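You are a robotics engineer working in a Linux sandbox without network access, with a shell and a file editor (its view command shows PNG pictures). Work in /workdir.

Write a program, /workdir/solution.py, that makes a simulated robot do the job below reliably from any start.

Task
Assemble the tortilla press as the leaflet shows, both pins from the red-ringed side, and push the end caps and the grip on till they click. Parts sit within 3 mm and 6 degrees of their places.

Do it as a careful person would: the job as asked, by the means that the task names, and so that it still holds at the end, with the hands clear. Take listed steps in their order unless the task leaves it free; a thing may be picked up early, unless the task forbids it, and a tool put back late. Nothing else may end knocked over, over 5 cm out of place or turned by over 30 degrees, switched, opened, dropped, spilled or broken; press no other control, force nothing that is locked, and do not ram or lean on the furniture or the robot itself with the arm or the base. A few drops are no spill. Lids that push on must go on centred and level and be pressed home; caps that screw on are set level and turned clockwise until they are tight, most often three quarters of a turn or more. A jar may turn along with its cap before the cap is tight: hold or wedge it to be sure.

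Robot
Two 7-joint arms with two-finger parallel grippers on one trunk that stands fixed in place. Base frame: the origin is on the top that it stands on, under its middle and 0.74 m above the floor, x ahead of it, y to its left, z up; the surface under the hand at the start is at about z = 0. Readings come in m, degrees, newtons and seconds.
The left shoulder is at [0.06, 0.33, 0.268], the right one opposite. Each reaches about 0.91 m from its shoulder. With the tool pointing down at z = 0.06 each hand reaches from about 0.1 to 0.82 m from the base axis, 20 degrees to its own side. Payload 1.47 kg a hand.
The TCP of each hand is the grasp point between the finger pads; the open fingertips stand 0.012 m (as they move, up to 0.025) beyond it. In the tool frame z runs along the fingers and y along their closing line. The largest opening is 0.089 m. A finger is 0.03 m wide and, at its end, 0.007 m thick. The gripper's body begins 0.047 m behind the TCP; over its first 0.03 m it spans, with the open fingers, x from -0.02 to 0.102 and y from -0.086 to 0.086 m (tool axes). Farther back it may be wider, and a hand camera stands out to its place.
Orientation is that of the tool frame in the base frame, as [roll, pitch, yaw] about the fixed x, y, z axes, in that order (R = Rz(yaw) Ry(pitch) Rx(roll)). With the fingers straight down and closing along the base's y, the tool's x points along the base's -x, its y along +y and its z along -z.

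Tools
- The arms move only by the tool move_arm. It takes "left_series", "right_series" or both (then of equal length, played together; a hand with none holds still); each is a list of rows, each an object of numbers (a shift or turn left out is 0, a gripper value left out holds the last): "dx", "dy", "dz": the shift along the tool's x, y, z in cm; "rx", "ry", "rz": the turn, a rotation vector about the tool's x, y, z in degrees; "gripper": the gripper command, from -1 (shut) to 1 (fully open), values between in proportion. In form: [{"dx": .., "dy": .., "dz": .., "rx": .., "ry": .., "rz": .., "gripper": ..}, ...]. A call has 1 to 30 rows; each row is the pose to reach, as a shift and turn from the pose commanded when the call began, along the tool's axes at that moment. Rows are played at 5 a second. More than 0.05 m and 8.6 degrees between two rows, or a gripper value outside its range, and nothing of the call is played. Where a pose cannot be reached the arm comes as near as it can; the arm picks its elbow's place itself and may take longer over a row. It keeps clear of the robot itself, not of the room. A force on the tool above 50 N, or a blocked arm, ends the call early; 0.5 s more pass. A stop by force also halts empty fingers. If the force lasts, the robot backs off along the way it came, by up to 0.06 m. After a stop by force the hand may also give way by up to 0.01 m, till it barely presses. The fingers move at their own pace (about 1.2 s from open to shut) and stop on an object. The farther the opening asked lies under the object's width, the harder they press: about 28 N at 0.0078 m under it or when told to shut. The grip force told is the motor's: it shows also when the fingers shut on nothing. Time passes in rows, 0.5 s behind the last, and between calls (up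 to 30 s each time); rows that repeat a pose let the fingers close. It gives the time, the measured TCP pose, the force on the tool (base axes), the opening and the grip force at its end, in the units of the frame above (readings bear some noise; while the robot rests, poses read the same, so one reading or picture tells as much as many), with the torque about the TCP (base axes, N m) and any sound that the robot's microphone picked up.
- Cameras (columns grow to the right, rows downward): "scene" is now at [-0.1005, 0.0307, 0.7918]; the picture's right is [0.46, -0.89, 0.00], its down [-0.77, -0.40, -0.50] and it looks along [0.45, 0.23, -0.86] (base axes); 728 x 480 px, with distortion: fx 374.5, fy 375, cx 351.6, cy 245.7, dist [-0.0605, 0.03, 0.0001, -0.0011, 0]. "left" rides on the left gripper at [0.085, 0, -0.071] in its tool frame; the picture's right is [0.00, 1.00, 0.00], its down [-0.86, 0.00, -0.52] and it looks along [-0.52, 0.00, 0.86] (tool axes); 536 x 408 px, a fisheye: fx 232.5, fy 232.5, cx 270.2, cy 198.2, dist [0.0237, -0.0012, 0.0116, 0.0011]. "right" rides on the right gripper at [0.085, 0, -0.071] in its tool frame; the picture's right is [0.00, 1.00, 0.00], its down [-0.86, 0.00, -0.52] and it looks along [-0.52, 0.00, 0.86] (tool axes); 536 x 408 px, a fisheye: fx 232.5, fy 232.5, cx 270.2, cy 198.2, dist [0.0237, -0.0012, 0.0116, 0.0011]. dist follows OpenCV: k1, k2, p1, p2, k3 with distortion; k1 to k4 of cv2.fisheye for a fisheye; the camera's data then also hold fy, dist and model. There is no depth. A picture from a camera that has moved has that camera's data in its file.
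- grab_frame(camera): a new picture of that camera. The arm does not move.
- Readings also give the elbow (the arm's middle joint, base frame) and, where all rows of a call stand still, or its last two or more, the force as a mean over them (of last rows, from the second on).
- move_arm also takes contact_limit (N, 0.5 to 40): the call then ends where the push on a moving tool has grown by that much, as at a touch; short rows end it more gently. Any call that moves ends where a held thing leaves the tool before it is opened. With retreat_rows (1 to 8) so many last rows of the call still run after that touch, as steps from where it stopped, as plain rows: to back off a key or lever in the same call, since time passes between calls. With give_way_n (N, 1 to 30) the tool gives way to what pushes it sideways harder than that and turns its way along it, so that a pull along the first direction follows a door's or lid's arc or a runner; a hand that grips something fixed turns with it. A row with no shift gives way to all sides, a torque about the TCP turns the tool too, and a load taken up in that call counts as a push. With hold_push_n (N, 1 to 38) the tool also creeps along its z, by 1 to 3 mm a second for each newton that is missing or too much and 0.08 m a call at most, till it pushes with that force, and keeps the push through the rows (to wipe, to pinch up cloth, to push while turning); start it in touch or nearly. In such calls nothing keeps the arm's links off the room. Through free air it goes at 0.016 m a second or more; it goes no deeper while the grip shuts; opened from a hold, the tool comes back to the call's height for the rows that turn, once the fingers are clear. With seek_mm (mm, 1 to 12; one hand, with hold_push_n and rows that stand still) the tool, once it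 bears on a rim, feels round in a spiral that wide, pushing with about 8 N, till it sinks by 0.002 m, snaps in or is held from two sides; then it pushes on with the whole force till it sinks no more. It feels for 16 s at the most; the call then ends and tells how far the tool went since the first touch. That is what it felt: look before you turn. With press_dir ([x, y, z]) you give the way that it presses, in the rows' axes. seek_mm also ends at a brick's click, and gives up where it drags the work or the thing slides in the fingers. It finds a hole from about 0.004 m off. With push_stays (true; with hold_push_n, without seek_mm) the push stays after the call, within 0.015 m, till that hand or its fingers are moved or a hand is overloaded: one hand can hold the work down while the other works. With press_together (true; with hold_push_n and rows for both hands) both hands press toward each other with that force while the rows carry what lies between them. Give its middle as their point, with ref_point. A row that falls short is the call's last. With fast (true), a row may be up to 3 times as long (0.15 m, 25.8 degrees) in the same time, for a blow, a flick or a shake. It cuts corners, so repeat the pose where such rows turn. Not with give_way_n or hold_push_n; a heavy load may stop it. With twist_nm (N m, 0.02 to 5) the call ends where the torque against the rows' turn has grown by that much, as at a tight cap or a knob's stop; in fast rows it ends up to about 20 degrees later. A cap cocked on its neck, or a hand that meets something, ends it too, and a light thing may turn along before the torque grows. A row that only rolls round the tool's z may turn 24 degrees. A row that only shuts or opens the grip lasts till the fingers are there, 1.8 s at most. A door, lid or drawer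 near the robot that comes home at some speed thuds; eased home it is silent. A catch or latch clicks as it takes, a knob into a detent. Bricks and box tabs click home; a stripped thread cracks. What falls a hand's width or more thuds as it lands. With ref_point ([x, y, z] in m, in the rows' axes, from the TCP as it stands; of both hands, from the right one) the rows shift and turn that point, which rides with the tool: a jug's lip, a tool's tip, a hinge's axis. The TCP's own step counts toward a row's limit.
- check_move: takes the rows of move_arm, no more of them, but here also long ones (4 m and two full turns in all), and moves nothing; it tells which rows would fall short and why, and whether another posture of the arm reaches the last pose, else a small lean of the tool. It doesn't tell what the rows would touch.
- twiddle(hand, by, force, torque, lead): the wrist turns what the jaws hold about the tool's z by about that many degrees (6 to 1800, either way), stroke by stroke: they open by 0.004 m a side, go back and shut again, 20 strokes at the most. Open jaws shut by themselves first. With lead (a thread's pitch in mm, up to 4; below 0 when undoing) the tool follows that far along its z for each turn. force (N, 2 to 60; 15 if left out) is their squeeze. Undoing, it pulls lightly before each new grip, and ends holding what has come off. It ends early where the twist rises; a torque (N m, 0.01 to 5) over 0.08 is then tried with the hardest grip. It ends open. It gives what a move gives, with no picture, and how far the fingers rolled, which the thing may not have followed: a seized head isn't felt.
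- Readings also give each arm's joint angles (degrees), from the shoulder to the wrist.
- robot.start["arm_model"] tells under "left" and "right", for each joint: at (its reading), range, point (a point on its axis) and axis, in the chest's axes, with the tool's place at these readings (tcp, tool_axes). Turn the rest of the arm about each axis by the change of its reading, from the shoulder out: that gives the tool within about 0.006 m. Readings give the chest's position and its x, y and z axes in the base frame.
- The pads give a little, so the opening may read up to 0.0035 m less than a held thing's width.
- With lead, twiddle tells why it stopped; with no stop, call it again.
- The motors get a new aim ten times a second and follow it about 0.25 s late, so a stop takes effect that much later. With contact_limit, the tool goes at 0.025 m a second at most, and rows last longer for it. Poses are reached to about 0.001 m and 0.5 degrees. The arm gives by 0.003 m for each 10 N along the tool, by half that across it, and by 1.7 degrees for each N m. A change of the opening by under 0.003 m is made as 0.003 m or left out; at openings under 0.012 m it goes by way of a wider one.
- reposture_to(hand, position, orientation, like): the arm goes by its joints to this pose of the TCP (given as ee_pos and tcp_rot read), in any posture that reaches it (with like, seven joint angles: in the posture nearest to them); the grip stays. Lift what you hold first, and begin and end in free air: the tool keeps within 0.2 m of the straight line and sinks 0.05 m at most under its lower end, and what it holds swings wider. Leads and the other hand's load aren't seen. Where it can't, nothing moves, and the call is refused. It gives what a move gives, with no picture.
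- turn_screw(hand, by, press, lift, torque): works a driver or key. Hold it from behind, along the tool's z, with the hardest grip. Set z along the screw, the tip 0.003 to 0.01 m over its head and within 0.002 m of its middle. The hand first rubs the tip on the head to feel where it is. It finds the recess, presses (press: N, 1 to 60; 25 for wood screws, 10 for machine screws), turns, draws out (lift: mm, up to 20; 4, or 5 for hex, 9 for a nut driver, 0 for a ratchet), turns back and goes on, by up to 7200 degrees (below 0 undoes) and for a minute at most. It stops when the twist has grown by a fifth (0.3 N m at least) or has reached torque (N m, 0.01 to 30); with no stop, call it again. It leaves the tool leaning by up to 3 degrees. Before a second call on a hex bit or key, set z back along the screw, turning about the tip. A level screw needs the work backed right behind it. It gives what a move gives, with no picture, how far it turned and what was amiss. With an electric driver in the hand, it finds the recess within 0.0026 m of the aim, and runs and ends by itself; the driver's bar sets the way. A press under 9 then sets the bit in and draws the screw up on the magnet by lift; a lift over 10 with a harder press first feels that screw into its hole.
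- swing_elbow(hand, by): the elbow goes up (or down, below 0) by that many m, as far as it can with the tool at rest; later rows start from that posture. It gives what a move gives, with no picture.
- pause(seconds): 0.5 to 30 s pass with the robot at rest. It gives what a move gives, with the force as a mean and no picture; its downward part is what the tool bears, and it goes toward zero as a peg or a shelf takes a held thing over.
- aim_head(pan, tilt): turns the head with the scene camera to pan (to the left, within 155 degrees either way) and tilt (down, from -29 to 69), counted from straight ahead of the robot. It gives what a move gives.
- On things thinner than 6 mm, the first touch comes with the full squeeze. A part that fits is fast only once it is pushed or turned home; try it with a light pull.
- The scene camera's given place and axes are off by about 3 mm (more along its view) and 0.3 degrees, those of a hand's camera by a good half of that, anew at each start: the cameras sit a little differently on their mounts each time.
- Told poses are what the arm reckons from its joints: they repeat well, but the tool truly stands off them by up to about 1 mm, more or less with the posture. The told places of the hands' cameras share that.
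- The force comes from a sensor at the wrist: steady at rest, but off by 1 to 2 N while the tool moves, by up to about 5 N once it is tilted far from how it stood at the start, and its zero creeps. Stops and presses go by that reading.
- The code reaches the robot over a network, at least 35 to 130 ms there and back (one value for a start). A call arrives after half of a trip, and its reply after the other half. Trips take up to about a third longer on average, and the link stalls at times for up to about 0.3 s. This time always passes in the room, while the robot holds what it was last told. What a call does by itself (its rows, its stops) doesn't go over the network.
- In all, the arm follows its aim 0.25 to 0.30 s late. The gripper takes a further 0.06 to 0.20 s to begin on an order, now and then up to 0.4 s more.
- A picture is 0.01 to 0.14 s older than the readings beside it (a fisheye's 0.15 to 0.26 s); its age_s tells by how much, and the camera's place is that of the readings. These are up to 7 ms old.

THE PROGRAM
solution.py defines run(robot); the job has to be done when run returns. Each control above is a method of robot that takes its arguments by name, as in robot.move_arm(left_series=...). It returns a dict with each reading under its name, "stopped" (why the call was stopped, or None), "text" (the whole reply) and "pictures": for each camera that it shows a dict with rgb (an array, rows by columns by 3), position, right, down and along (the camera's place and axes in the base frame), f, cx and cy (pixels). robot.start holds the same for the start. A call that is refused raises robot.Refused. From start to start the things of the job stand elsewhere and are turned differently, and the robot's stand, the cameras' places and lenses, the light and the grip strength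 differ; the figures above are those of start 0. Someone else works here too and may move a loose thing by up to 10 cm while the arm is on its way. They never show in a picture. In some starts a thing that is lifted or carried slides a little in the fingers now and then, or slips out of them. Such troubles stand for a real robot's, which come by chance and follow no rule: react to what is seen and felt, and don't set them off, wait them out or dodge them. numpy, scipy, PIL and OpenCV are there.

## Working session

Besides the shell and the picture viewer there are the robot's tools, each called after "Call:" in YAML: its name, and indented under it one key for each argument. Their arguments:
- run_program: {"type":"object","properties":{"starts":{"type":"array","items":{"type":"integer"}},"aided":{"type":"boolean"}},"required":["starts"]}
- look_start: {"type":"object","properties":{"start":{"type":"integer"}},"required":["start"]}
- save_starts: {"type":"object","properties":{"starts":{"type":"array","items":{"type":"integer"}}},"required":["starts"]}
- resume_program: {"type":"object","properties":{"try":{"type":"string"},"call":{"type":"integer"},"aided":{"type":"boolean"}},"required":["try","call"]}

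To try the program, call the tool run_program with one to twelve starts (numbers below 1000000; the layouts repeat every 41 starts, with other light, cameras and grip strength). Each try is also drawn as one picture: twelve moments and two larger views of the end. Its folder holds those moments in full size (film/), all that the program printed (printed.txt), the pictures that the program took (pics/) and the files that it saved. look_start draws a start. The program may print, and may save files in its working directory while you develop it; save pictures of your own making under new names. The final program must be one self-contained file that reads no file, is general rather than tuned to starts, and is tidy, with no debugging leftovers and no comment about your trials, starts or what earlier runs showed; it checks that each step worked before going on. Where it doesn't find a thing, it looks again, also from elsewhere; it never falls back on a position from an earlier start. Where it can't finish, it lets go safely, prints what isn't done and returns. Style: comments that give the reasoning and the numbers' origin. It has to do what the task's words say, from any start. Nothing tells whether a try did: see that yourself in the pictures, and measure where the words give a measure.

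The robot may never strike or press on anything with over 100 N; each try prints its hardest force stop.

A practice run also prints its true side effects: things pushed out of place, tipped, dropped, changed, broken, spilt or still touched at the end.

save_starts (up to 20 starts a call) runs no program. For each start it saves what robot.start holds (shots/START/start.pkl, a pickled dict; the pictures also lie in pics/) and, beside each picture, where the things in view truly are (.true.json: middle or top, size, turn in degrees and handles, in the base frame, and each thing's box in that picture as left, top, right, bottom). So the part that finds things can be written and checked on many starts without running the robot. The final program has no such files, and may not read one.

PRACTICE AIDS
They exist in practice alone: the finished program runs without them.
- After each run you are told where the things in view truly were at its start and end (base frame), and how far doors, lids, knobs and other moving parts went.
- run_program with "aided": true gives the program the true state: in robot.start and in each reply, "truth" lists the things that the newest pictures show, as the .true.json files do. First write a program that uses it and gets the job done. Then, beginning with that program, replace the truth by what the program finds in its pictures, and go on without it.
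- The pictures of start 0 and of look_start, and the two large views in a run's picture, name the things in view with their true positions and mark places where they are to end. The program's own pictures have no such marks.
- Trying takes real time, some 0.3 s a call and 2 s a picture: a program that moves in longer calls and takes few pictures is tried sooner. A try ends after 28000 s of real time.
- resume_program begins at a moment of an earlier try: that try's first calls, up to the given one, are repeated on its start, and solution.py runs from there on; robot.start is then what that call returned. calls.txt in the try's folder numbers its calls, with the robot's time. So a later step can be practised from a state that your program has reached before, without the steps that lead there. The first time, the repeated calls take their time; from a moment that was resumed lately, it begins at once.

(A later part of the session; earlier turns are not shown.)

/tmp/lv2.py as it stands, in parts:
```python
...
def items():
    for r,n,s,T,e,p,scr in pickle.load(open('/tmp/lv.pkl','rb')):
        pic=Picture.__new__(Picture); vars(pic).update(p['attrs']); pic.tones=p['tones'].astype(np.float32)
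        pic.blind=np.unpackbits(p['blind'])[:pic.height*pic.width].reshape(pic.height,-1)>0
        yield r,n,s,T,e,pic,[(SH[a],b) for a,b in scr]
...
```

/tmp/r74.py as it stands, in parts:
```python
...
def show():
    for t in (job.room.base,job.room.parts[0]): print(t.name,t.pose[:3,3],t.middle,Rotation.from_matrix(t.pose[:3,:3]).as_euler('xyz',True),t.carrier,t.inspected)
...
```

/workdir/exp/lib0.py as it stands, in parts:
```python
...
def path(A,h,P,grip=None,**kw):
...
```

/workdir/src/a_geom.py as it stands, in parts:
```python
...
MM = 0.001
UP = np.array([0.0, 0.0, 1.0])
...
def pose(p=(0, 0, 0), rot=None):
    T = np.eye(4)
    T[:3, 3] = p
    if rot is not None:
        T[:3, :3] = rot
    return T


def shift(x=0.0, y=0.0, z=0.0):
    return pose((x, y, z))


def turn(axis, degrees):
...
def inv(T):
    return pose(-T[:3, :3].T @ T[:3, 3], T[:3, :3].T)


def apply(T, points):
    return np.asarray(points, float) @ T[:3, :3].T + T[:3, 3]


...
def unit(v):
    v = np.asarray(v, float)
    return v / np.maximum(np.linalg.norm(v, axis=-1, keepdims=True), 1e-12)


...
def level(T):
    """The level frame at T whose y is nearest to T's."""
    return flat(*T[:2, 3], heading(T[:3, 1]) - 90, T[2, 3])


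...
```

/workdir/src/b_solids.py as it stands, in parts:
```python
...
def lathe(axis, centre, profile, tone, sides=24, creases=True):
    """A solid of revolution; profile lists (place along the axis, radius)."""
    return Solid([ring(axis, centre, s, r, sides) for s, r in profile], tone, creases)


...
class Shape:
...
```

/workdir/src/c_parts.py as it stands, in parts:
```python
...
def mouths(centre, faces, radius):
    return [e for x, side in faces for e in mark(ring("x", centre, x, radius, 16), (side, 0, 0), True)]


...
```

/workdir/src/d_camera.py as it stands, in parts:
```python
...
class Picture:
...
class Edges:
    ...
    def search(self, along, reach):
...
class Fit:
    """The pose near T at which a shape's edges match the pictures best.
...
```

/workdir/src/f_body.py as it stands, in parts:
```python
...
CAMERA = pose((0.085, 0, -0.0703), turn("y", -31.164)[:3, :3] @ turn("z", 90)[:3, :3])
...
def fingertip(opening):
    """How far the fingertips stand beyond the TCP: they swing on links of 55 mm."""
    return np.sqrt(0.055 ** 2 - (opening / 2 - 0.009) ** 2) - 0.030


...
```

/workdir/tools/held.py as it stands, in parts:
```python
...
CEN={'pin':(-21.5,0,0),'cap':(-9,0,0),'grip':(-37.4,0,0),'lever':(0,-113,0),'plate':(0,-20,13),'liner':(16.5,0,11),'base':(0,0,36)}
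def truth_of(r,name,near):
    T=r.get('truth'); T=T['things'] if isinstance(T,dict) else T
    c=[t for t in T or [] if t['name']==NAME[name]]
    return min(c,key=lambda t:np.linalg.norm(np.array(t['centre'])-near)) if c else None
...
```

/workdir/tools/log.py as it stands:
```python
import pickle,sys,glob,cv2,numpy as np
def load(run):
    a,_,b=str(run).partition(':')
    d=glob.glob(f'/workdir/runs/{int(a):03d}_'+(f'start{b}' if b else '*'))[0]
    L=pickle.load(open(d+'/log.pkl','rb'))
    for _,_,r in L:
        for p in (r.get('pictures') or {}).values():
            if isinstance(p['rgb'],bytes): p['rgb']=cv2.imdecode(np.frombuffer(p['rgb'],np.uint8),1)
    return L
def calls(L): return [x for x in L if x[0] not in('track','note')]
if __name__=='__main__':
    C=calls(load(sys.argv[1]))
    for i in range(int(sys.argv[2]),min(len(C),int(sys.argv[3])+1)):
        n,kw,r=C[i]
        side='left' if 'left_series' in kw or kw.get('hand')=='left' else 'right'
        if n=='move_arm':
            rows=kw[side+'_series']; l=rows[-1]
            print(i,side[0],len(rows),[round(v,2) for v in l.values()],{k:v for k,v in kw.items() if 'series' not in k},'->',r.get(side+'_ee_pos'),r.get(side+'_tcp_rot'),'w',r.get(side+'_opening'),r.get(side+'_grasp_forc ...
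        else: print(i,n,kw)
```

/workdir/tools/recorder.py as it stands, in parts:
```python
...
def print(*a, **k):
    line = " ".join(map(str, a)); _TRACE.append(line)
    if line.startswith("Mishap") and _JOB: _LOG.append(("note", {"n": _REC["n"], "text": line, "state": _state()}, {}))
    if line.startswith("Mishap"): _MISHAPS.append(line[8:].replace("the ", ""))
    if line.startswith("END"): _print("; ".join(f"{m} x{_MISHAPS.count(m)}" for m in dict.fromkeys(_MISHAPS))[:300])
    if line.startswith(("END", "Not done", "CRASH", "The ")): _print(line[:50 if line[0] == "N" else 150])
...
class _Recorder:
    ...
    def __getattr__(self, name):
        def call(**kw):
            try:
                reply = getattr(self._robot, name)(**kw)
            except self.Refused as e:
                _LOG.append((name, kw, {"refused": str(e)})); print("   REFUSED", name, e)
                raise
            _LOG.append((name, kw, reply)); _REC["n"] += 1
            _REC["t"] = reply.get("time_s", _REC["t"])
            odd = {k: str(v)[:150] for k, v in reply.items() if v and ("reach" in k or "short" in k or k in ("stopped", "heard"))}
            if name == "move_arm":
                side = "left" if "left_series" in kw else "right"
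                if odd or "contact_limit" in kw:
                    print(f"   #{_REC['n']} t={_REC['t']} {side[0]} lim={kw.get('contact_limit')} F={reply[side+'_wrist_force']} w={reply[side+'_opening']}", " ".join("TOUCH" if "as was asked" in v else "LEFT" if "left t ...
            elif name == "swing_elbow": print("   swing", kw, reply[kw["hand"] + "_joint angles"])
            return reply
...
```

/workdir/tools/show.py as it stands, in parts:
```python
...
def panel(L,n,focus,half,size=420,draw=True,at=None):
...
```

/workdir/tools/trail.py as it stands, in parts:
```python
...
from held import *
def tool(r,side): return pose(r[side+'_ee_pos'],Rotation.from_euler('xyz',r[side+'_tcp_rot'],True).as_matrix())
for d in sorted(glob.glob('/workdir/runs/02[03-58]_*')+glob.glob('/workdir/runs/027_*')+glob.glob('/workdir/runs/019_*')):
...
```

```bash
cd /workdir && export OMP_NUM_THREADS=1 OPENBLAS_NUM_THREADS=1 && awk '/^   #240 track pin/{f=1} f' runs/031_start92/trace.txt | grep -v -E "track base|lim=[0-9]+ F=.* w=[0-9.]+ $" | head -42 | cut -c1-140; cat tools/held.py | head -50
```

```text
   #240 track pin held True 0.80/0.80/0.80 n=46 d=(0.0 -0.0 -0.0 | -0.0 -0.0 0.0)
   #242 track pin held True 0.78/0.78/0.78 n=46 d=(0.0 0.0 -0.1 | 0.0 -0.0 -0.0)
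   #244 t=392.9 l lim=5 F=[-0.3, 0.3, 0.1] w=0.0191 TOUCH
   short by 59.9
   #246 track pin held True 0.79/0.79/0.79 n=46 d=(0.0 -0.0 -0.0 | -0.0 -0.0 0.0)
   #248 track pin held True 0.80/0.80/0.80 n=46 d=(0.0 -0.0 -0.0 | -0.0 -0.0 -0.0)
   #250 t=399.2 l lim=5 F=[-0.2, 0.3, -0.1] w=0.0191 TOUCH
   short by 60.3
   #252 track pin held True 0.80/0.81/0.80 n=46 d=(0.0 -0.0 -0.0 | -0.0 0.0 -0.0)
   #254 track pin held True 0.80/0.80/0.80 n=46 d=(0.0 0.0 0.0 | 0.0 0.0 -0.0)
   #256 t=406.9 l lim=5 F=[0.5, 1.3, -0.6] w=0.0191 TOUCH
   short by 27.3
   #257 t=408.3 l lim=7 F=[1.5, 2.9, -1.2] w=0.0191 TOUCH
   short by 20.7
   #259 track pin held True 0.81/0.81/0.81 n=46 d=(0.0 -0.0 0.0 | -0.0 0.0 0.1)
   #261 track pin held True 0.78/0.78/0.79 n=46 d=(-0.0 0.0 -0.1 | -0.0 -0.0 0.0)
   #263 t=419.5 l lim=5 F=[0.0, 0.3, -0.3] w=0.0191 TOUCH
   short by 1.3
   #266 track pin True 0.94/0.94/0.94 n=38 d=(0.9 0.1 0.0 | 0.0 0.0 0.3)
   seated pin True (0.9 0.1 0.0 | 0.0 0.0 0.3)
   seated pin True (0.9 0.1 0.0 | 0.0 0.0 0.3)
#266 t=422.1 pick cap left lean 0 at (133.1 51.6 9.7 | 0.0 3.0 -108.6)
   #272 track cap True 1.00/1.00/1.00 n=38 d=(1.1 0.3 0.1 | -0.0 0.0 0.4)
#276 t=439.4 present left
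   #280 track cap held True 0.90/0.90/0.99 n=24 d=(-0.8 0.1 1.0 | 0.0 0.3 0.0)
   #282 track cap held True 0.98/0.99/1.00 n=22 d=(-0.1 0.0 -0.1 | 0.0 0.0 0.0)
   short by 0.8
   #285 track pin True 0.57/0.56/0.96 n=58 d=(4.3 -0.3 -0.1 | 0.0 0.0 -0.4)
   #287 track pin True 0.87/0.86/0.86 n=67 d=(-0.9 0.3 -0.2 | 0.0 0.0 0.0)
   seated pin False (4.3 0.1 -0.3 | 0.0 0.0 -0.1)
#287 t=453.6 recover 
#288 t=455.2 lay left
   #291 track cap held True 0.97/0.97/1.00 n=24 d=(-0.3 0.0 0.3 | -0.0 0.0 0.0)
   #292 t=463.1 l lim=4 F=[-0.4, -0.2, 1.3] w=0.0209 TOUCH
   lowered to 0.9
#294 t=465.7 pick pin left lean 0 at (375.3 233.4 61.6 | 0.0 0.0 -49.2)
   #300 track pin True 0.94/0.94/0.94 n=39 d=(-1.4 -0.2 0.0 | 0.0 0.0 0.8)
#305 t=487.9 present left
   #307 track pin held True 0.73/0.74/0.86 n=46 d=(0.9 0.2 -0.5 | -0.0 1.5 -0.5)
   #309 track pin held True 0.89/0.88/0.90 n=46 d=(0.1 -0.0 -0.1 | -0.0 0.1 -0.0)
   short by -0.1
   #314 track pin True 0.92/0.92/0.91 n=31 d=(-1.5 -0.1 0.0 | 0.0 0.0 0.5)
"""held.py RUN: estimate vs truth for held things"""
import sys,glob; sys.path.insert(0,'/workdir/tools')
from show import *
NAME={'pin':'press pin','cap':'end cap','grip':'lever grip','lever':'press lever','plate':'pressing plate','liner':'press liner','base':'tortilla press base'}
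CEN={'pin':(-21.5,0,0),'cap':(-9,0,0),'grip':(-37.4,0,0),'lever':(0,-113,0),'plate':(0,-20,13),'liner':(16.5,0,11),'base':(0,0,36)}
def truth_of(r,name,near):
    T=r.get('truth'); T=T['things'] if isinstance(T,dict) else T
    c=[t for t in T or [] if t['name']==NAME[name]]
    return min(c,key=lambda t:np.linalg.norm(np.array(t['centre'])-near)) if c else None
if __name__=='__main__':
  for d in sorted(glob.glob(f'/workdir/runs/{int(sys.argv[1]):03d}_*')):
    st=d.split('start')[-1]; L=load(f'{sys.argv[1]}:{st}'); C=calls(L); last=None
    for x in L:
        if x[0]=='track' and x[1]['held']:
            t=x[1]; n=t['name']; c=np.array(CEN[n])*MM
            tr=truth_of(C[t['n']][2],n,apply(t['after'],c))
            if tr is None: continue
            e0,e1=[(np.array(tr['centre'])-apply(t[k],c))@t[k][:3,:3]*1000 for k in ('before','after')]
            if np.abs(np.r_[e0,e1]).max()>float(sys.argv[2]) or tr['tilt'] not in (0,90):
                pitch=Rotation.from_matrix(t['after'][:3,:3]).as_euler('xyz',True)
                print(st,t['n'],n,t['ok'],np.round(t['scores'],2),'true-before',e0.round(1),'true-after',e1.round(1),'tilt',tr['tilt'],'est',pitch[:2].round(1))
```

```bash
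cd /workdir && export OMP_NUM_THREADS=1 OPENBLAS_NUM_THREADS=1 && python3 - <<'EOF'
import glob,re,collections
tot=collections.Counter()
for d in sorted(sum((glob.glob(f'/workdir/runs/{r:03d}_*') for r in (24,25,27,28,29,31)),[])):
    cur=None; seqs=[]
    for l in open(d+'/trace.txt'):
        m=re.search(r'pick (\w+)',l)
        if m: cur=[m.group(1)]; seqs.append(cur)
        m=re.search(r'short by (\S+)',l)
        if m and cur: cur.append(round(float(m.group(1))))
        m=re.search(r'track (pin|cap) held.* d=\((\S+) (\S+) (\S+) \| (\S+) (\S+)',l)
        if m and cur and (abs(float(m.group(4)))>1.5 or abs(float(m.group(6)))>1.5): cur.append(f'[z{m.group(4)} t{m.group(6)}]')
    for s in seqs:
        if s[0] in('pin','cap') and len(s)>1:
            tot[s[0]]+=1
            if len(s)>2 and (s[0]=='pin' or sum(isinstance(x,int) for x in s)>1): print(d[-11:],*s)
print(tot)
EOF
```

```text
/024_start0 pin 3 0
024_start27 pin 58 [z-0.8 t-1.7] 0
024_start47 pin 20 2
024_start51 pin 10 19 58 59 59 0
027_start67 pin 59 1
028_start65 pin [z-1.7 t-0.9] 0
028_start80 pin [z-1.7 t1.3] 0
029_start64 pin [z-2.5 t-14.2] 23 15 [z3.0 t31.1] 21 2
029_start86 pin 59 0
31_start100 pin [z-1.8 t0.4] 1
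031_start92 pin 20 0
031_start92 pin [z-2.7 t-0.1] 58 60 59 60 27 22 60 60 60 27 21 1
031_start96 pin [z-1.9 t-0.4] 0
Counter({'pin': 154, 'cap': 153})
```

```bash
cd /workdir && export OMP_NUM_THREADS=1 OPENBLAS_NUM_THREADS=1 && python3 tools/held.py 29 2.2 | grep -E "^64 .* pin"; python3 tools/held.py 31 2.2 | grep -E "^92 .* pin" | head -8; grep -B8 -A22 "t=.*" runs/029_start64/trace.txt | awk '/-14.2/{f=1} f' | grep -v "track base" | head -24 | cut -c1-150
```

```text
64 136 pin True [0.68 0.68 0.73 0.72 0.82] true-before [ 0.3 -0.5  0.8] true-after [1.4 0.3 8.5] tilt 90 est [  0.1 -14.1]
64 138 pin True [0.81 0.82 0.84] true-before [1.2 1.3 8.2] true-after [1.3 1.3 8.2] tilt 76 est [-0.2  0.1]
64 143 pin True [0.62 0.62 0.62 0.62 0.89] true-before [ 4.3  1.1 15.3] true-after [-2.   0.5  0.1] tilt 63 est [ 0.2 31. ]
64 145 pin True [0.84 0.84 0.85] true-before [-1.6 -0.2 -0. ] true-after [-1.6 -0.2  0.1] tilt 92 est [0.3 2.6]
92 128 pin True [0.8  0.8  0.87] true-before [ 1.6  0.7 -1.2] true-after [ 0.6  0.8 -0.6] tilt 92 est [-0.1  0.2]
92 130 pin True [0.69 0.69 0.75] true-before [ 0.7  0.4 -0.2] true-after [0.1 0.8 0.7] tilt 92 est [-0.  -0.7]
92 201 pin True [0.65 0.65 0.76] true-before [ 0.7  1.1 -7.2] true-after [ 0.5  1.1 -4.4] tilt 101 est [ 0.  -0.1]
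92 203 pin True [0.73 0.73 0.76 0.77 0.42] true-before [-0.3  0.9 -4.3] true-after [-0.3  1.  -4.2] tilt 101 est [ 0.  -0.1]
92 207 pin True [0.72 0.72 0.78] true-before [ 0.4  1.3 -4.6] true-after [-0.4  1.3 -4. ] tilt 101 est [-0.1  0.4]
92 209 pin True [0.79 0.79 0.79] true-before [-0.4  1.  -4.1] true-after [-0.5  1.  -4. ] tilt 99 est [0.2 2.4]
92 213 pin True [0.77 0.77 0.79] true-before [-0.5  0.9 -4. ] true-after [-0.6  1.  -4. ] tilt 99 est [-0.4  2.6]
92 215 pin True [0.78 0.77 0.76] true-before [-1.   0.8 -3.4] true-after [-1.   0.8 -3.2] tilt 104 est [-0.  -2.4]
   #136 track pin held True 0.68/0.68/0.73/0.72/0.82 n=47 d=(0.3 -0.5 -2.5 | -0.0 -14.2 0.7)
   #137 t=224.8 r lim=5 F=[-0.3, 0.2, -0.4] w=0.0196 
   #138 track pin held True 0.81/0.82/0.84 n=47 d=(-0.1 -0.0 0.0 | -0.0 -0.0 0.0)
   #139 t=226.3 r lim=5 F=[-0.3, 0.2, -0.3] w=0.0196 
   #140 t=229.7 r lim=5 F=[0.0, 0.1, 0.2] w=0.0193 TOUCH
   short by 22.6
   #141 t=231.1 r lim=7 F=[-0.1, 0.3, -0.3] w=0.0193 TOUCH
   short by 15.4
   #142 t=234.8 r lim=10 F=[-0.1, 0.1, -0.6] w=0.0193 
   #143 track pin held True 0.62/0.62/0.62/0.62/0.89 n=47 d=(2.8 0.4 3.0 | 0.4 31.1 -0.8)
   #144 t=237.7 r lim=5 F=[0.1, 0.0, -0.7] w=0.0193 
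   #145 track pin held True 0.84/0.84/0.85 n=47 d=(-0.0 -0.0 -0.1 | -0.0 -0.1 0.0)
   #146 t=239.2 r lim=5 F=[0.1, 0.1, -0.5] w=0.0193 
   #147 t=242.7 r lim=5 F=[0.4, 0.7, -0.3] w=0.0193 TOUCH
   short by 20.7
   #148 t=244.8 r lim=7 F=[-0.2, -1.2, -0.5] w=0.0193 TOUCH
   short by 1.5
   #151 track pin True 0.80/0.86/0.85 n=30 d=(-1.4 -0.1 0.0 | 0.0 0.0 0.7)
   seated pin True (-1.4 -0.1 0.0 | 0.0 0.0 0.7)
   seated pin True (-1.4 -0.1 0.0 | 0.0 0.0 0.7)
#151 t=247.5 pick cap left lean 12 at (237.4 -161.1 9.7 | 0.0 3.0 -90.5)
   #158 track cap True 0.99/0.99/0.99 n=40 d=(-0.3 0.7 -0.0 | -0.0 0.0 0.2)
   #159 t=262.9 l lim=6 F=[0.2, 0.5, 0.4] w=0.0347 
#162 t=266.6 present left
```

```bash
cd /workdir && sed -n 70,125p tools/recorder.py | cut -c1-260; cat tools/show.py; cat tools/refit.py | head -30
```

```text
_track = Sight.track
def _track2(self, thing, picture, *a, **k):
    T = thing.pose; del _fits[:]; r = _track(self, thing, picture, *a, **k)
    _LOG.append(("track", {"name": thing.name, "n": _REC["n"], "before": T, "after": thing.pose, "frame": picture.frame, "held": isinstance(thing.carrier, Arm), "screens": [(t.name, t.pose) for t in self.room.things if t is not thing], "blind": np.packbits(pic
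    print(f"   #{_REC['n']} track {thing.name}{' held' if isinstance(thing.carrier, Arm) else ''} {r} {'/'.join('%.2f' % f.score for f in _fits)} n={_fits[-1].count:.0f} d={_show(inv(T) @ thing.pose)}")
    return r
Sight.track = _track2
def _searched(self, r, things, *a):
    print(f"   #{_REC['n']} search", "; ".join(t.name + (" MISSING" if t in r else _show(t.pose)) for t in things))
_trace(Sight, "search", _searched)
_trace(Sight, "hole", lambda self, r, *a: print("   hole", r) if r is not None else None)
_unwind = Arm.unwind
def _unwind2(self):
    j = self.reading("joint angles"); _unwind(self)
    if abs(j[2]) > 100 and not self.gripping: print(f"   #{_REC['n']} unwind", self.side, j, self.reading("joint angles"))
Arm.unwind = _unwind2
_holds = Seat.holds
def _holds2(self, part):
    r = _holds(self, part); print("   seated", part.name, r, _show(inv(self.pose) @ part.offset)); return r
Seat.holds = _holds2
_trace(Job, "lower", lambda self, r, *a: print("   lowered to %.1f" % (r * 1000)))
_trace(Job, "slide", lambda self, r, *a: print("   short by %.1f" % (r * 1000)))
_trace(Job, "askew", lambda self, r, *a: print("   askew", a[0].name, "%.1f" % (r * 1000), _show(inv(a[1].pose) @ a[0].offset)))
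_pick = Job.pick
def _pick2(self, arm, part, G, *a):
    print(f"#{_REC['n']} t={_REC['t']} pick {part.name} {arm.side} lean {np.degrees(np.arccos(-G[2, 2])):.0f} at {_show(part.pose)}")
    return _pick(self, arm, part, G, *a)
Job.pick = _pick2
for _c, _ns in ((Job, "lay present click_cap make_reachable recover true_up roll_over"), (Sight, "find inspect review")):
    for _n in _ns.split():
        if hasattr(_c, _n): _trace(_c, _n)
_run = run


def run(robot):
    np.set_printoptions(precision=4, suppress=True, linewidth=200)
    t = _time.process_time()
    try:
        _run(_Recorder(robot))
    except Exception:
        print("CRASH", _tb.format_exc().splitlines()[-1]); print(_tb.format_exc())
    finally:
        print(f"END calls={_REC['n']} t={_REC['t']} cpu={_time.process_time() - t:.0f}")
        for _, _, r in _LOG:
            for d in (r.get("pictures") or {}).values():
                if not isinstance(d["rgb"], bytes): d["rgb"] = cv2.imencode(".png", np.ascontiguousarray(d["rgb"]))[1].tobytes()
        open("trace.txt", "w").write("\n".join(_TRACE) + "\n")
        with open("log.pkl", "wb") as f:
            _pickle.dump(_LOG, f)


if "_TEST" in globals(): _TEST()
"""show.py RUN[:start] focusname zoom n n ... : overlay of the tracked things at these calls"""
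import sys,glob; sys.path.insert(0,'/workdir/tools')
from log import *
for f in sorted(glob.glob('/workdir/src/*.py')): exec(open(f).read())
SH={k.name:k.shape for k in (BASES,LINERS,PLATES,LEVERS,PINS,CAPS,GRIPS)}
def panel(L,n,focus,half,size=420,draw=True,at=None):
    C=calls(L); data=list(C[n][2]['pictures'].values())[-1]
    tr=[x[1] for x in L if x[0]=='track' and x[1]['n']==n]
    pic=Picture(data,tr[0]['frame'] if tr else None)
    f=[t for t in tr if t['name']==focus]
    c=pic.project(apply(f[-1]['after'],at if at is not None else (SH[focus].low+SH[focus].high)/2)) if f else np.array([pic.width/2,pic.height/2])
    if not f: half=max(half,204)
    z=size/(2*half); M=np.array([[z,0,-z*(c[0]-half)],[0,z,-z*(c[1]-half)]])
    im=cv2.warpAffine(pic.rgb,M,(size,size),flags=cv2.INTER_CUBIC)
    for t in tr if draw else []:
        e=Edges(pic,SH[t['name']],t['after'],2)
        for u in e.pixels@M[:,:2].T+M[:,2]: cv2.circle(im,(int(round(u[0])),int(round(u[1]))),1,(0,255,0) if t['name']==focus else (0,160,255),-1)
    cv2.putText(im,str(n),(5,18),0,0.6,(255,255,0),2)
    return im
if __name__=='__main__':
    L=load(sys.argv[1]); ims=[panel(L,int(n.strip('r')),sys.argv[2],float(sys.argv[3]),draw='r' not in n) for n in sys.argv[4:]]
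    while len(ims)%3 and len(ims)>3: ims.append(0*ims[0])
    cv2.imwrite('/tmp/show.png',np.vstack([np.hstack(ims[i:i+3]) for i in range(0,len(ims),3)])[...,::-1])
"""Logged tracks with their pictures, for fitting again."""
import sys; sys.path.insert(0,'/workdir/tools')
from held import *
SH['leaflet']=LEAFLET; SH['pin rest']=RESTS.shape
def entries(runs,name,held=None):
    for d in sorted(sum([glob.glob(f'/workdir/runs/{int(r):03d}_*') for r in runs],[])):
        run=d.split('/')[-1].replace('_start',':'); L=load(run); C=calls(L)
        for x in L:
            t=x[1]
            if x[0]=='track' and t['name']==name and held in(None,t['held']):
                pic=Picture(list(C[t['n']][2]['pictures'].values())[-1],t['frame'])
                pic.blind=np.unpackbits(t['blind'])[:pic.height*pic.width].reshape(pic.height,-1)>0
                c=np.array(CEN[name])*MM; tr=truth_of(C[t['n']][2],name,apply(t['after'],c))
                t['run']=run; t['truth']=tr; t['reply']=C[t['n']][2]; t['same']=[y[1] for y in L if y[0]=='track' and y[1]['n']==t['n']]
                t['err']=lambda T,tr=tr,c=c:(np.array(tr['centre'])-apply(T,c))@T[:3,:3]*1000
                if tr: yield t,pic,[(SH[n],T) for n,T in t['screens']]
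```

```bash
cd /workdir && export OMP_NUM_THREADS=1 OPENBLAS_NUM_THREADS=1 && cat > /tmp/s.py <<'EOF'
import sys; sys.path.insert(0,'/workdir/tools')
from show import *
A,B=load('29:64'),load('31:92')
ims=[panel(A,136,'pin',90,400,False),panel(A,136,'pin',90,400),panel(A,145,'pin',90,400),panel(B,201,'pin',90,400,False),panel(B,201,'pin',90,400),panel(B,130,'pin',90,400)]
cv2.imwrite('/tmp/show.png',np.vstack([np.hstack(ims[:3]),np.hstack(ims[3:])])[...,::-1])
EOF
python3 /tmp/s.py
```

```text
(no output)
```

View /tmp/show.png

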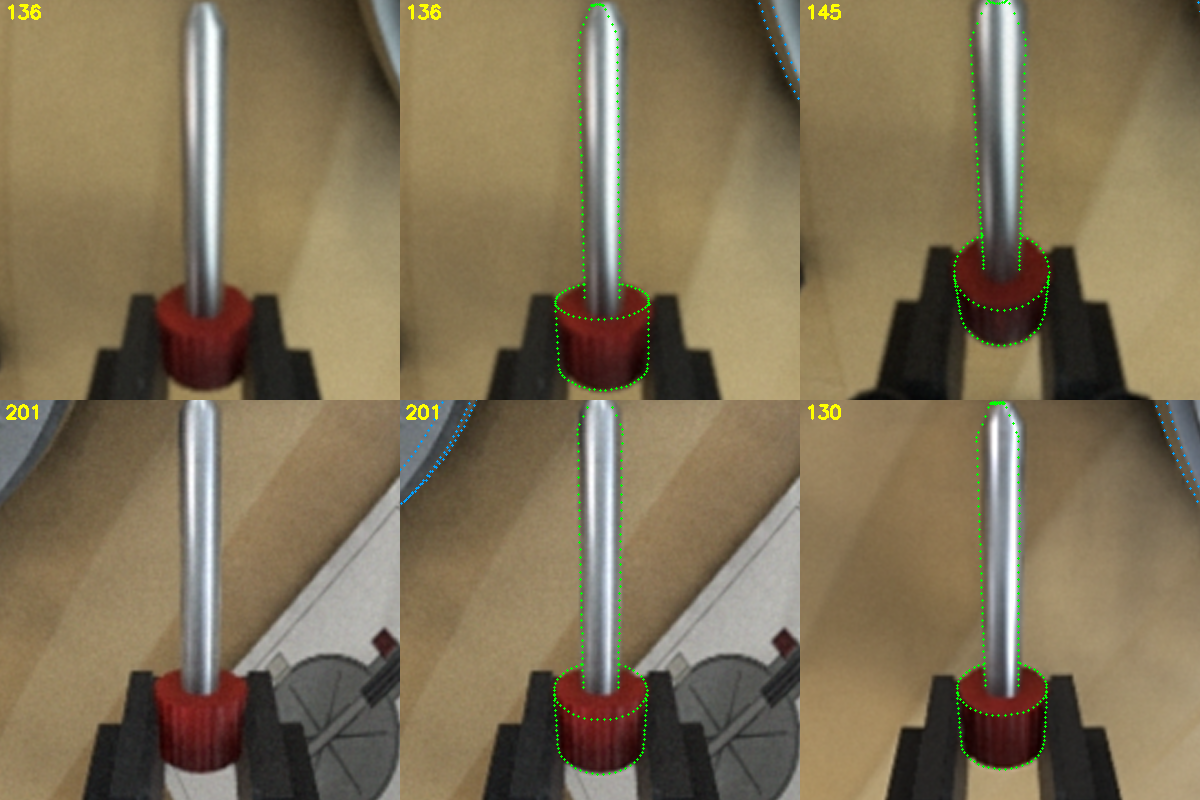

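```bash
cd /workdir && export OMP_NUM_THREADS=1 OPENBLAS_NUM_THREADS=1 && cat > tools/pins.py <<'EOF'
"""Held pins with truth, cached."""
import sys,os; sys.path.insert(0,'/workdir/tools')
from refit import *
def tool(r,side): return pose(r[side+'_ee_pos'],Rotation.from_euler('xyz',r[side+'_tcp_rot'],True).as_matrix())
if not os.path.exists('/tmp/pins.pkl'):
    out=[]; last={}
    for d in sorted(sum([glob.glob(f'/workdir/runs/{int(r):03d}_*') for r in (24,25,27,28,29,31)],[])):
        run=d.split('/')[-1].replace('_start',':'); L=load(run); C=calls(L); k=0; prev=-9; first=None
        for x in L:
            t=x[1]
            if x[0]=='track' and t['name']=='pin' and t['held']:
                side,data=list(C[t['n']][2]['pictures'].items())[-1]
                new=t['n']-prev>7; prev=t['n']; k=0 if new else k+1
                tr=truth_of(C[t['n']][2],'pin',apply(t['after'],np.array(CEN['pin'])*MM))
                m=t['n']
                while side+'_ee_pos' not in C[m][2]: m-=1
                A=Picture(data).frame@inv(CAMERA)
                if new: first=inv(A)@t['before']
                if tr and (k<2 or k%4==0 or abs(tr['tilt']-90)>5):
                    data=dict(data); data['rgb']=cv2.imencode('.png',np.ascontiguousarray(data['rgb']))[1]
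                    out.append(dict(run=run,n=t['n'],k=k,data=data,frame=t['frame'],blind=t['blind'],before=t['before'],after=t['after'],tool=A,first=A@first,opening=C[m][2][side+'_opening'],truth=tr,screens=t['screens']))
    pickle.dump(out,open('/tmp/pins.pkl','wb'))
D=pickle.load(open('/tmp/pins.pkl','rb'))
def pic_of(e):
    data=dict(e['data']); data['rgb']=cv2.imdecode(data['rgb'],1); pic=Picture(data,e['frame'])
    pic.blind=np.unpackbits(e['blind'])[:pic.height*pic.width].reshape(pic.height,-1)>0
    return pic
def pitch(T): return -np.degrees(np.arcsin(T[2,0]))
def tip_err(e,T):
    """true tip less estimated tip: along, across, up (mm)"""
    c=np.array(e['truth']['centre']); p=np.radians(90-e['truth']['tilt']); h=unit(T[:3,0]*(1,1,0))
    tip=c-0.0385*(np.cos(p)*h-np.sin(p)*UP); d=(tip-apply(T,(-0.06,0,0)))*1000
    return np.array([d@h,d@np.cross(UP,h),d[2]])
if __name__=='__main__':
    print(len(D)); E=np.array([tip_err(e,e['after']) for e in D]); print(np.median(E,0),np.percentile(np.abs(E),[50,90,97,100],axis=0))
    for e in D:
        if e['k']==0:
            a,b=tip_err(e,e['before']),tip_err(e,e['after'])
            if max(abs(a[2]),abs(b[2]))>2.5: print(e['run'],e['n'],'true pitch',90-e['truth']['tilt'],'before %.1f after %.1f'%(pitch(e['before']),pitch(e['after'])),a.round(1),b.round(1))
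EOF
time python3 tools/pins.py
```

```text
330
[0.34250389 0.08058993 0.3020549 ] [[ 0.49300409  0.39528751  0.71721352]
 [ 1.3550245   0.98361111  2.76764832]
 [ 1.84279448  1.38401703 10.64073149]
 [ 3.31158765  1.85339113 17.95931255]]
024:27 153 true pitch -6 before -0.0 after -0.0 [ 3.4  0.4 -7.8] [ 3.3  0.3 -7.7]
027:62 193 true pitch -3 before 0.2 after 0.1 [ 0.8  0.3 -3.9] [ 0.9  0.4 -3.2]
027:67 229 true pitch -4 before 0.3 after 0.2 [ 0.   1.5 -4.3] [ 0.2  1.5 -3.8]
027:72 203 true pitch 1 before -0.2 after -0.1 [-0.2 -0.4  2.5] [-0.4 -0.2  2.5]
028:65 207 true pitch -4 before -0.1 after -1.0 [ 0.6 -1.  -5.6] [ 0.4 -1.1 -3. ]
029:88 148 true pitch -2 before -0.0 after 0.0 [ 0.6 -0.3 -3. ] [ 0.6 -0.2 -2.8]
029:88 224 true pitch -3 before -0.1 after -0.1 [ 0.8 -0.2 -2.1] [ 0.5 -0.2 -3. ]
031:92 128 true pitch -2 before 0.2 after 0.2 [ 1.6  0.7 -2.7] [ 0.6  0.8 -2.1]
031:92 201 true pitch -11 before 0.0 after -0.1 [  1.4   1.1 -14.5] [  1.2   1.1 -11.7]
031:96 198 true pitch -4 before -0.1 after -0.5 [ 1.8  1.1 -5.1] [ 1.2  1.1 -2.8]
real	0m37.735s
user	0m36.099s
sys	0m1.266s
```

```bash
cd /workdir && export OMP_NUM_THREADS=1 OPENBLAS_NUM_THREADS=1 && cat > tools/pins2.py <<'EOF'
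from pins import *
def shape(foot,crease=True,r=3.7,head=(10,17,1),tip=(60,54,1.2)):
    R,Ln,ch=head
    return Shape([lathe("x",(0,0,0),[(0,R),(Ln-ch,R),(Ln,R-ch)],"red",24,crease),lathe("x",(0,0,0),[(-tip[0],tip[2]),(-tip[1],r),(0,r)],"bright")],foot*mouths((0,0,0),((0,-1),),r+0.05),1.5)
def fits(e,pic,S,spread,starts):
    pads=level(e['tool']@shift(z=fingertip(e['opening'])-0.008))
    return [Fit(S,pads@shift(z=-s*MM)@turn('y',t)@inv(pads)@e['first'],[pic],spread,6,(),pads) for t,s in starts]
def report(name,E,P):
    E=np.array(E); P=np.array(P); big=np.abs(P[:,0])>3
    print(name,'median',np.median(E,0).round(1),'|z| 50/90/97/100',np.percentile(np.abs(E[:,2]-np.median(E[:,2])),[50,90,97,100]).round(1),'pitch err med %.1f'%np.median(P[:,1]),np.percentile(np.abs(P[:,1]-np.median(P[:,1])),[50,90,97,100]).round(1),'score %.2f'%np.median(P[:,2]),flush=True)
if __name__=='__main__':
    sel=[e for e in D if e['k']==0 or e['k']==4]; pics=[pic_of(e) for e in sel]
    for name,S in (('orig',shape(0)),('foot1',shape(1)),('foot3',shape(3)),('foot2 nocrease',shape(2,False))):
        E=[];P=[]
        for e,pic in zip(sel,pics):
            f=max(fits(e,pic,S,(1,.5,3,0,6,1),[(0,0),(-7,2),(7,0)]),key=lambda f:f.score)
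            E.append(tip_err(e,f.pose)); tp=90-e['truth']['tilt']; P.append((tp,pitch(f.pose)-tp,f.score))
        report(name,E,P)
EOF
time python3 tools/pins2.py
```

```text
orig median [ 0.2  0.1 -1.1] |z| 50/90/97/100 [ 0.9  2.5 17.2 18.4] pitch err med 1.7 [ 0.6  1.8 15.1 16. ] score 0.90
foot1 median [ 0.3  0.1 -1.4] |z| 50/90/97/100 [ 0.8  2.   2.4 16.5] pitch err med 1.9 [ 0.5  1.4  1.8 14.2] score 0.91
foot3 median [ 0.3  0.  -1.6] |z| 50/90/97/100 [0.7 1.9 2.4 4.1] pitch err med 2.0 [0.5 1.3 2.  2.5] score 0.92
foot2 nocrease median [ 0.3  0.1 -2.6] |z| 50/90/97/100 [ 1.3  4.   5.7 17. ] pitch err med 2.8 [ 1.   3.1  4.5 14.4] score 0.92
real	0m35.455s
user	0m34.768s
sys	0m0.648s
```

```bash
cd /workdir && export OMP_NUM_THREADS=1 OPENBLAS_NUM_THREADS=1 && cat > tools/pins3.py <<'EOF'
from pins2 import *
sel=[e for e in D if e['k']==0 or e['k']==4]; pics=[pic_of(e) for e in sel]
def shape(foot=3,rf=3.75,R=10,Ln=17,ch=1,fc=0,tip=60,r=3.7):
    prof=([(0,R-fc),(fc,R)] if fc else [(0,R)])+[(Ln-ch,R),(Ln,R-ch)]
    return Shape([lathe("x",(0,0,0),prof,"red"),lathe("x",(0,0,0),[(-tip,1.2),(-tip+6,r),(0,r)],"bright")],foot*mouths((0,0,0),((0,-1),),rf),1.5)
for kw in eval(sys.argv[1]):
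    sp=kw.pop('sp',(1,.5,3,0,6,1)); S=shape(**kw); E=[];P=[]
    for e,pic in zip(sel,pics):
        tp=90-e['truth']['tilt']
        f=fits(e,pic,S,sp,[(0,0)])[0]
        E.append(tip_err(e,f.pose)); P.append((tp,pitch(f.pose)-tp,f.score))
    report(str(kw)+str(sp),E,P)
EOF
python3 tools/pins3.py "[dict(),dict(rf=4.0),dict(rf=4.3),dict(Ln=17.5),dict(ch=0.3),dict(R=9.7),dict(tip=61),dict(tip=59),dict(r=4),dict(foot=2),dict(foot=5)]" | cut -c1-200
```

```text
{}(1, 0.5, 3, 0, 6, 1) median [ 0.3  0.1 -1.5] |z| 50/90/97/100 [ 0.7  1.8  2.5 26.6] pitch err med 1.9 [ 0.4  1.3  2.2 21.9] score 0.92
{'rf': 4.0}(1, 0.5, 3, 0, 6, 1) median [ 0.3  0.1 -1. ] |z| 50/90/97/100 [ 0.7  1.8  2.5 26.3] pitch err med 1.7 [ 0.5  1.4  2.1 21.7] score 0.90
{'rf': 4.3}(1, 0.5, 3, 0, 6, 1) median [ 0.3  0.1 -0.5] |z| 50/90/97/100 [ 0.7  2.   2.8 25.8] pitch err med 1.2 [ 0.5  1.5  2.  21.3] score 0.90
{'Ln': 17.5}(1, 0.5, 3, 0, 6, 1) median [ 0.1  0.  -2.2] |z| 50/90/97/100 [ 0.8  2.2  3.1 26.9] pitch err med 2.8 [ 0.5  1.7  2.7 22.1] score 0.90
{'ch': 0.3}(1, 0.5, 3, 0, 6, 1) median [ 0.1  0.  -2.5] |z| 50/90/97/100 [ 0.8  2.5  3.5 27.5] pitch err med 3.2 [ 0.5  2.   3.  22.6] score 0.89
{'R': 9.7}(1, 0.5, 3, 0, 6, 1) median [ 0.5  0.  -2.1] |z| 50/90/97/100 [ 0.6  1.7  2.5 26.3] pitch err med 2.3 [ 0.4  1.2  2.2 21.5] score 0.94
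{'tip': 61}(1, 0.5, 3, 0, 6, 1) median [-0.1  0.1 -1.4] |z| 50/90/97/100 [ 0.8  2.   2.6 26.2] pitch err med 2.0 [ 0.5  1.2  2.  21.7] score 0.91
{'tip': 59}(1, 0.5, 3, 0, 6, 1) median [ 0.3  0.  -1.4] |z| 50/90/97/100 [ 0.7  1.8  3.1 26. ] pitch err med 1.9 [ 0.4  1.2  2.  21.5] score 0.91
{'r': 4}(1, 0.5, 3, 0, 6, 1) median [ 0.1  0.1 -0.6] |z| 50/90/97/100 [ 0.6  1.5  2.  23.6] pitch err med 1.3 [ 0.3  1.1  1.6 19.5] score 0.94
{'foot': 2}(1, 0.5, 3, 0, 6, 1) median [ 0.3  0.  -1.4] |z| 50/90/97/100 [ 0.7  1.8  2.7 26.6] pitch err med 1.8 [ 0.5  1.3  2.2 21.9] score 0.91
{'foot': 5}(1, 0.5, 3, 0, 6, 1) median [ 0.2  0.  -1.6] |z| 50/90/97/100 [ 0.7  1.7  2.5 26.6] pitch err med 2.0 [ 0.4  1.3  2.1 21.8] score 0.93
```

```bash
cd /workdir && export OMP_NUM_THREADS=1 OPENBLAS_NUM_THREADS=1 && python3 tools/pins3.py "[dict(r=4,rf=4),dict(r=4,rf=3.8,ch=1.5),dict(r=4,rf=3.8,Ln=16.5),dict(r=4,rf=3.8,Ln=16.5,R=9.8),dict(r=4,rf=3.8,Ln=16.5,ch=1.5,R=9.8),dict(r=4,rf=3.8,Ln=16,R=9.8),dict(r=4,rf=3.8,ch=2,R=9.8),dict(r=4.15,rf=3.8,ch=1.5,R=9.8),dict(r=4,rf=3.5,ch=1.5,R=9.8),dict(r=4,rf=3.8,ch=1.5,R=9.8,fc=0.5)]" | cut -c1-200
```

```text
{'r': 4, 'rf': 4}(1, 0.5, 3, 0, 6, 1) median [ 0.2  0.1 -0.3] |z| 50/90/97/100 [ 0.6  1.3  1.9 23.8] pitch err med 1.1 [ 0.4  1.   1.4 19.7] score 0.94
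{'r': 4, 'rf': 3.8, 'ch': 1.5}(1, 0.5, 3, 0, 6, 1) median [0.3 0.1 0. ] |z| 50/90/97/100 [ 0.5  1.2  1.8 23.6] pitch err med 0.5 [ 0.3  0.8  1.1 19.5] score 0.95
{'r': 4, 'rf': 3.8, 'Ln': 16.5}(1, 0.5, 3, 0, 6, 1) median [0.3 0.1 0. ] |z| 50/90/97/100 [ 0.5  1.2  1.7 23.5] pitch err med 0.5 [ 0.3  0.8  1.1 19.6] score 0.95
{'r': 4, 'rf': 3.8, 'Ln': 16.5, 'R': 9.8}(1, 0.5, 3, 0, 6, 1) median [ 0.4  0.1 -0.5] |z| 50/90/97/100 [ 0.5  1.2  1.8 23.4] pitch err med 0.7 [ 0.3  0.9  1.2 19.3] score 0.95
{'r': 4, 'rf': 3.8, 'Ln': 16.5, 'ch': 1.5, 'R': 9.8}(1, 0.5, 3, 0, 6, 1) median [0.5 0.1 0. ] |z| 50/90/97/100 [ 0.4  1.2  1.8 23.3] pitch err med -0.0 [ 0.3  0.8  1.  19.2] score 0.94
{'r': 4, 'rf': 3.8, 'Ln': 16, 'R': 9.8}(1, 0.5, 3, 0, 6, 1) median [0.5 0.1 0. ] |z| 50/90/97/100 [ 0.4  1.2  1.8 23. ] pitch err med -0.0 [ 0.3  0.8  1.  19. ] score 0.94
{'r': 4, 'rf': 3.8, 'ch': 2, 'R': 9.8}(1, 0.5, 3, 0, 6, 1) median [0.5 0.1 0. ] |z| 50/90/97/100 [ 0.4  1.2  1.8 23.2] pitch err med -0.0 [ 0.3  0.8  1.1 19.2] score 0.94
{'r': 4.15, 'rf': 3.8, 'ch': 1.5, 'R': 9.8}(1, 0.5, 3, 0, 6, 1) median [0.3 0.1 0.2] |z| 50/90/97/100 [ 0.5  1.4  1.9 23.3] pitch err med 0.3 [ 0.3  1.   1.3 19.2] score 0.93
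{'r': 4, 'rf': 3.5, 'ch': 1.5, 'R': 9.8}(1, 0.5, 3, 0, 6, 1) median [ 0.4  0.1 -0.4] |z| 50/90/97/100 [ 0.5  1.3  2.1 23.4] pitch err med 0.7 [ 0.3  1.   1.3 19.3] score 0.94
{'r': 4, 'rf': 3.8, 'ch': 1.5, 'R': 9.8, 'fc': 0.5}(1, 0.5, 3, 0, 6, 1) median [ 0.6  0.1 -0.9] |z| 50/90/97/100 [ 0.6  1.7  2.4 16.5] pitch err med 1.1 [ 0.4  1.3  1.7 13.4] score 0.95
```

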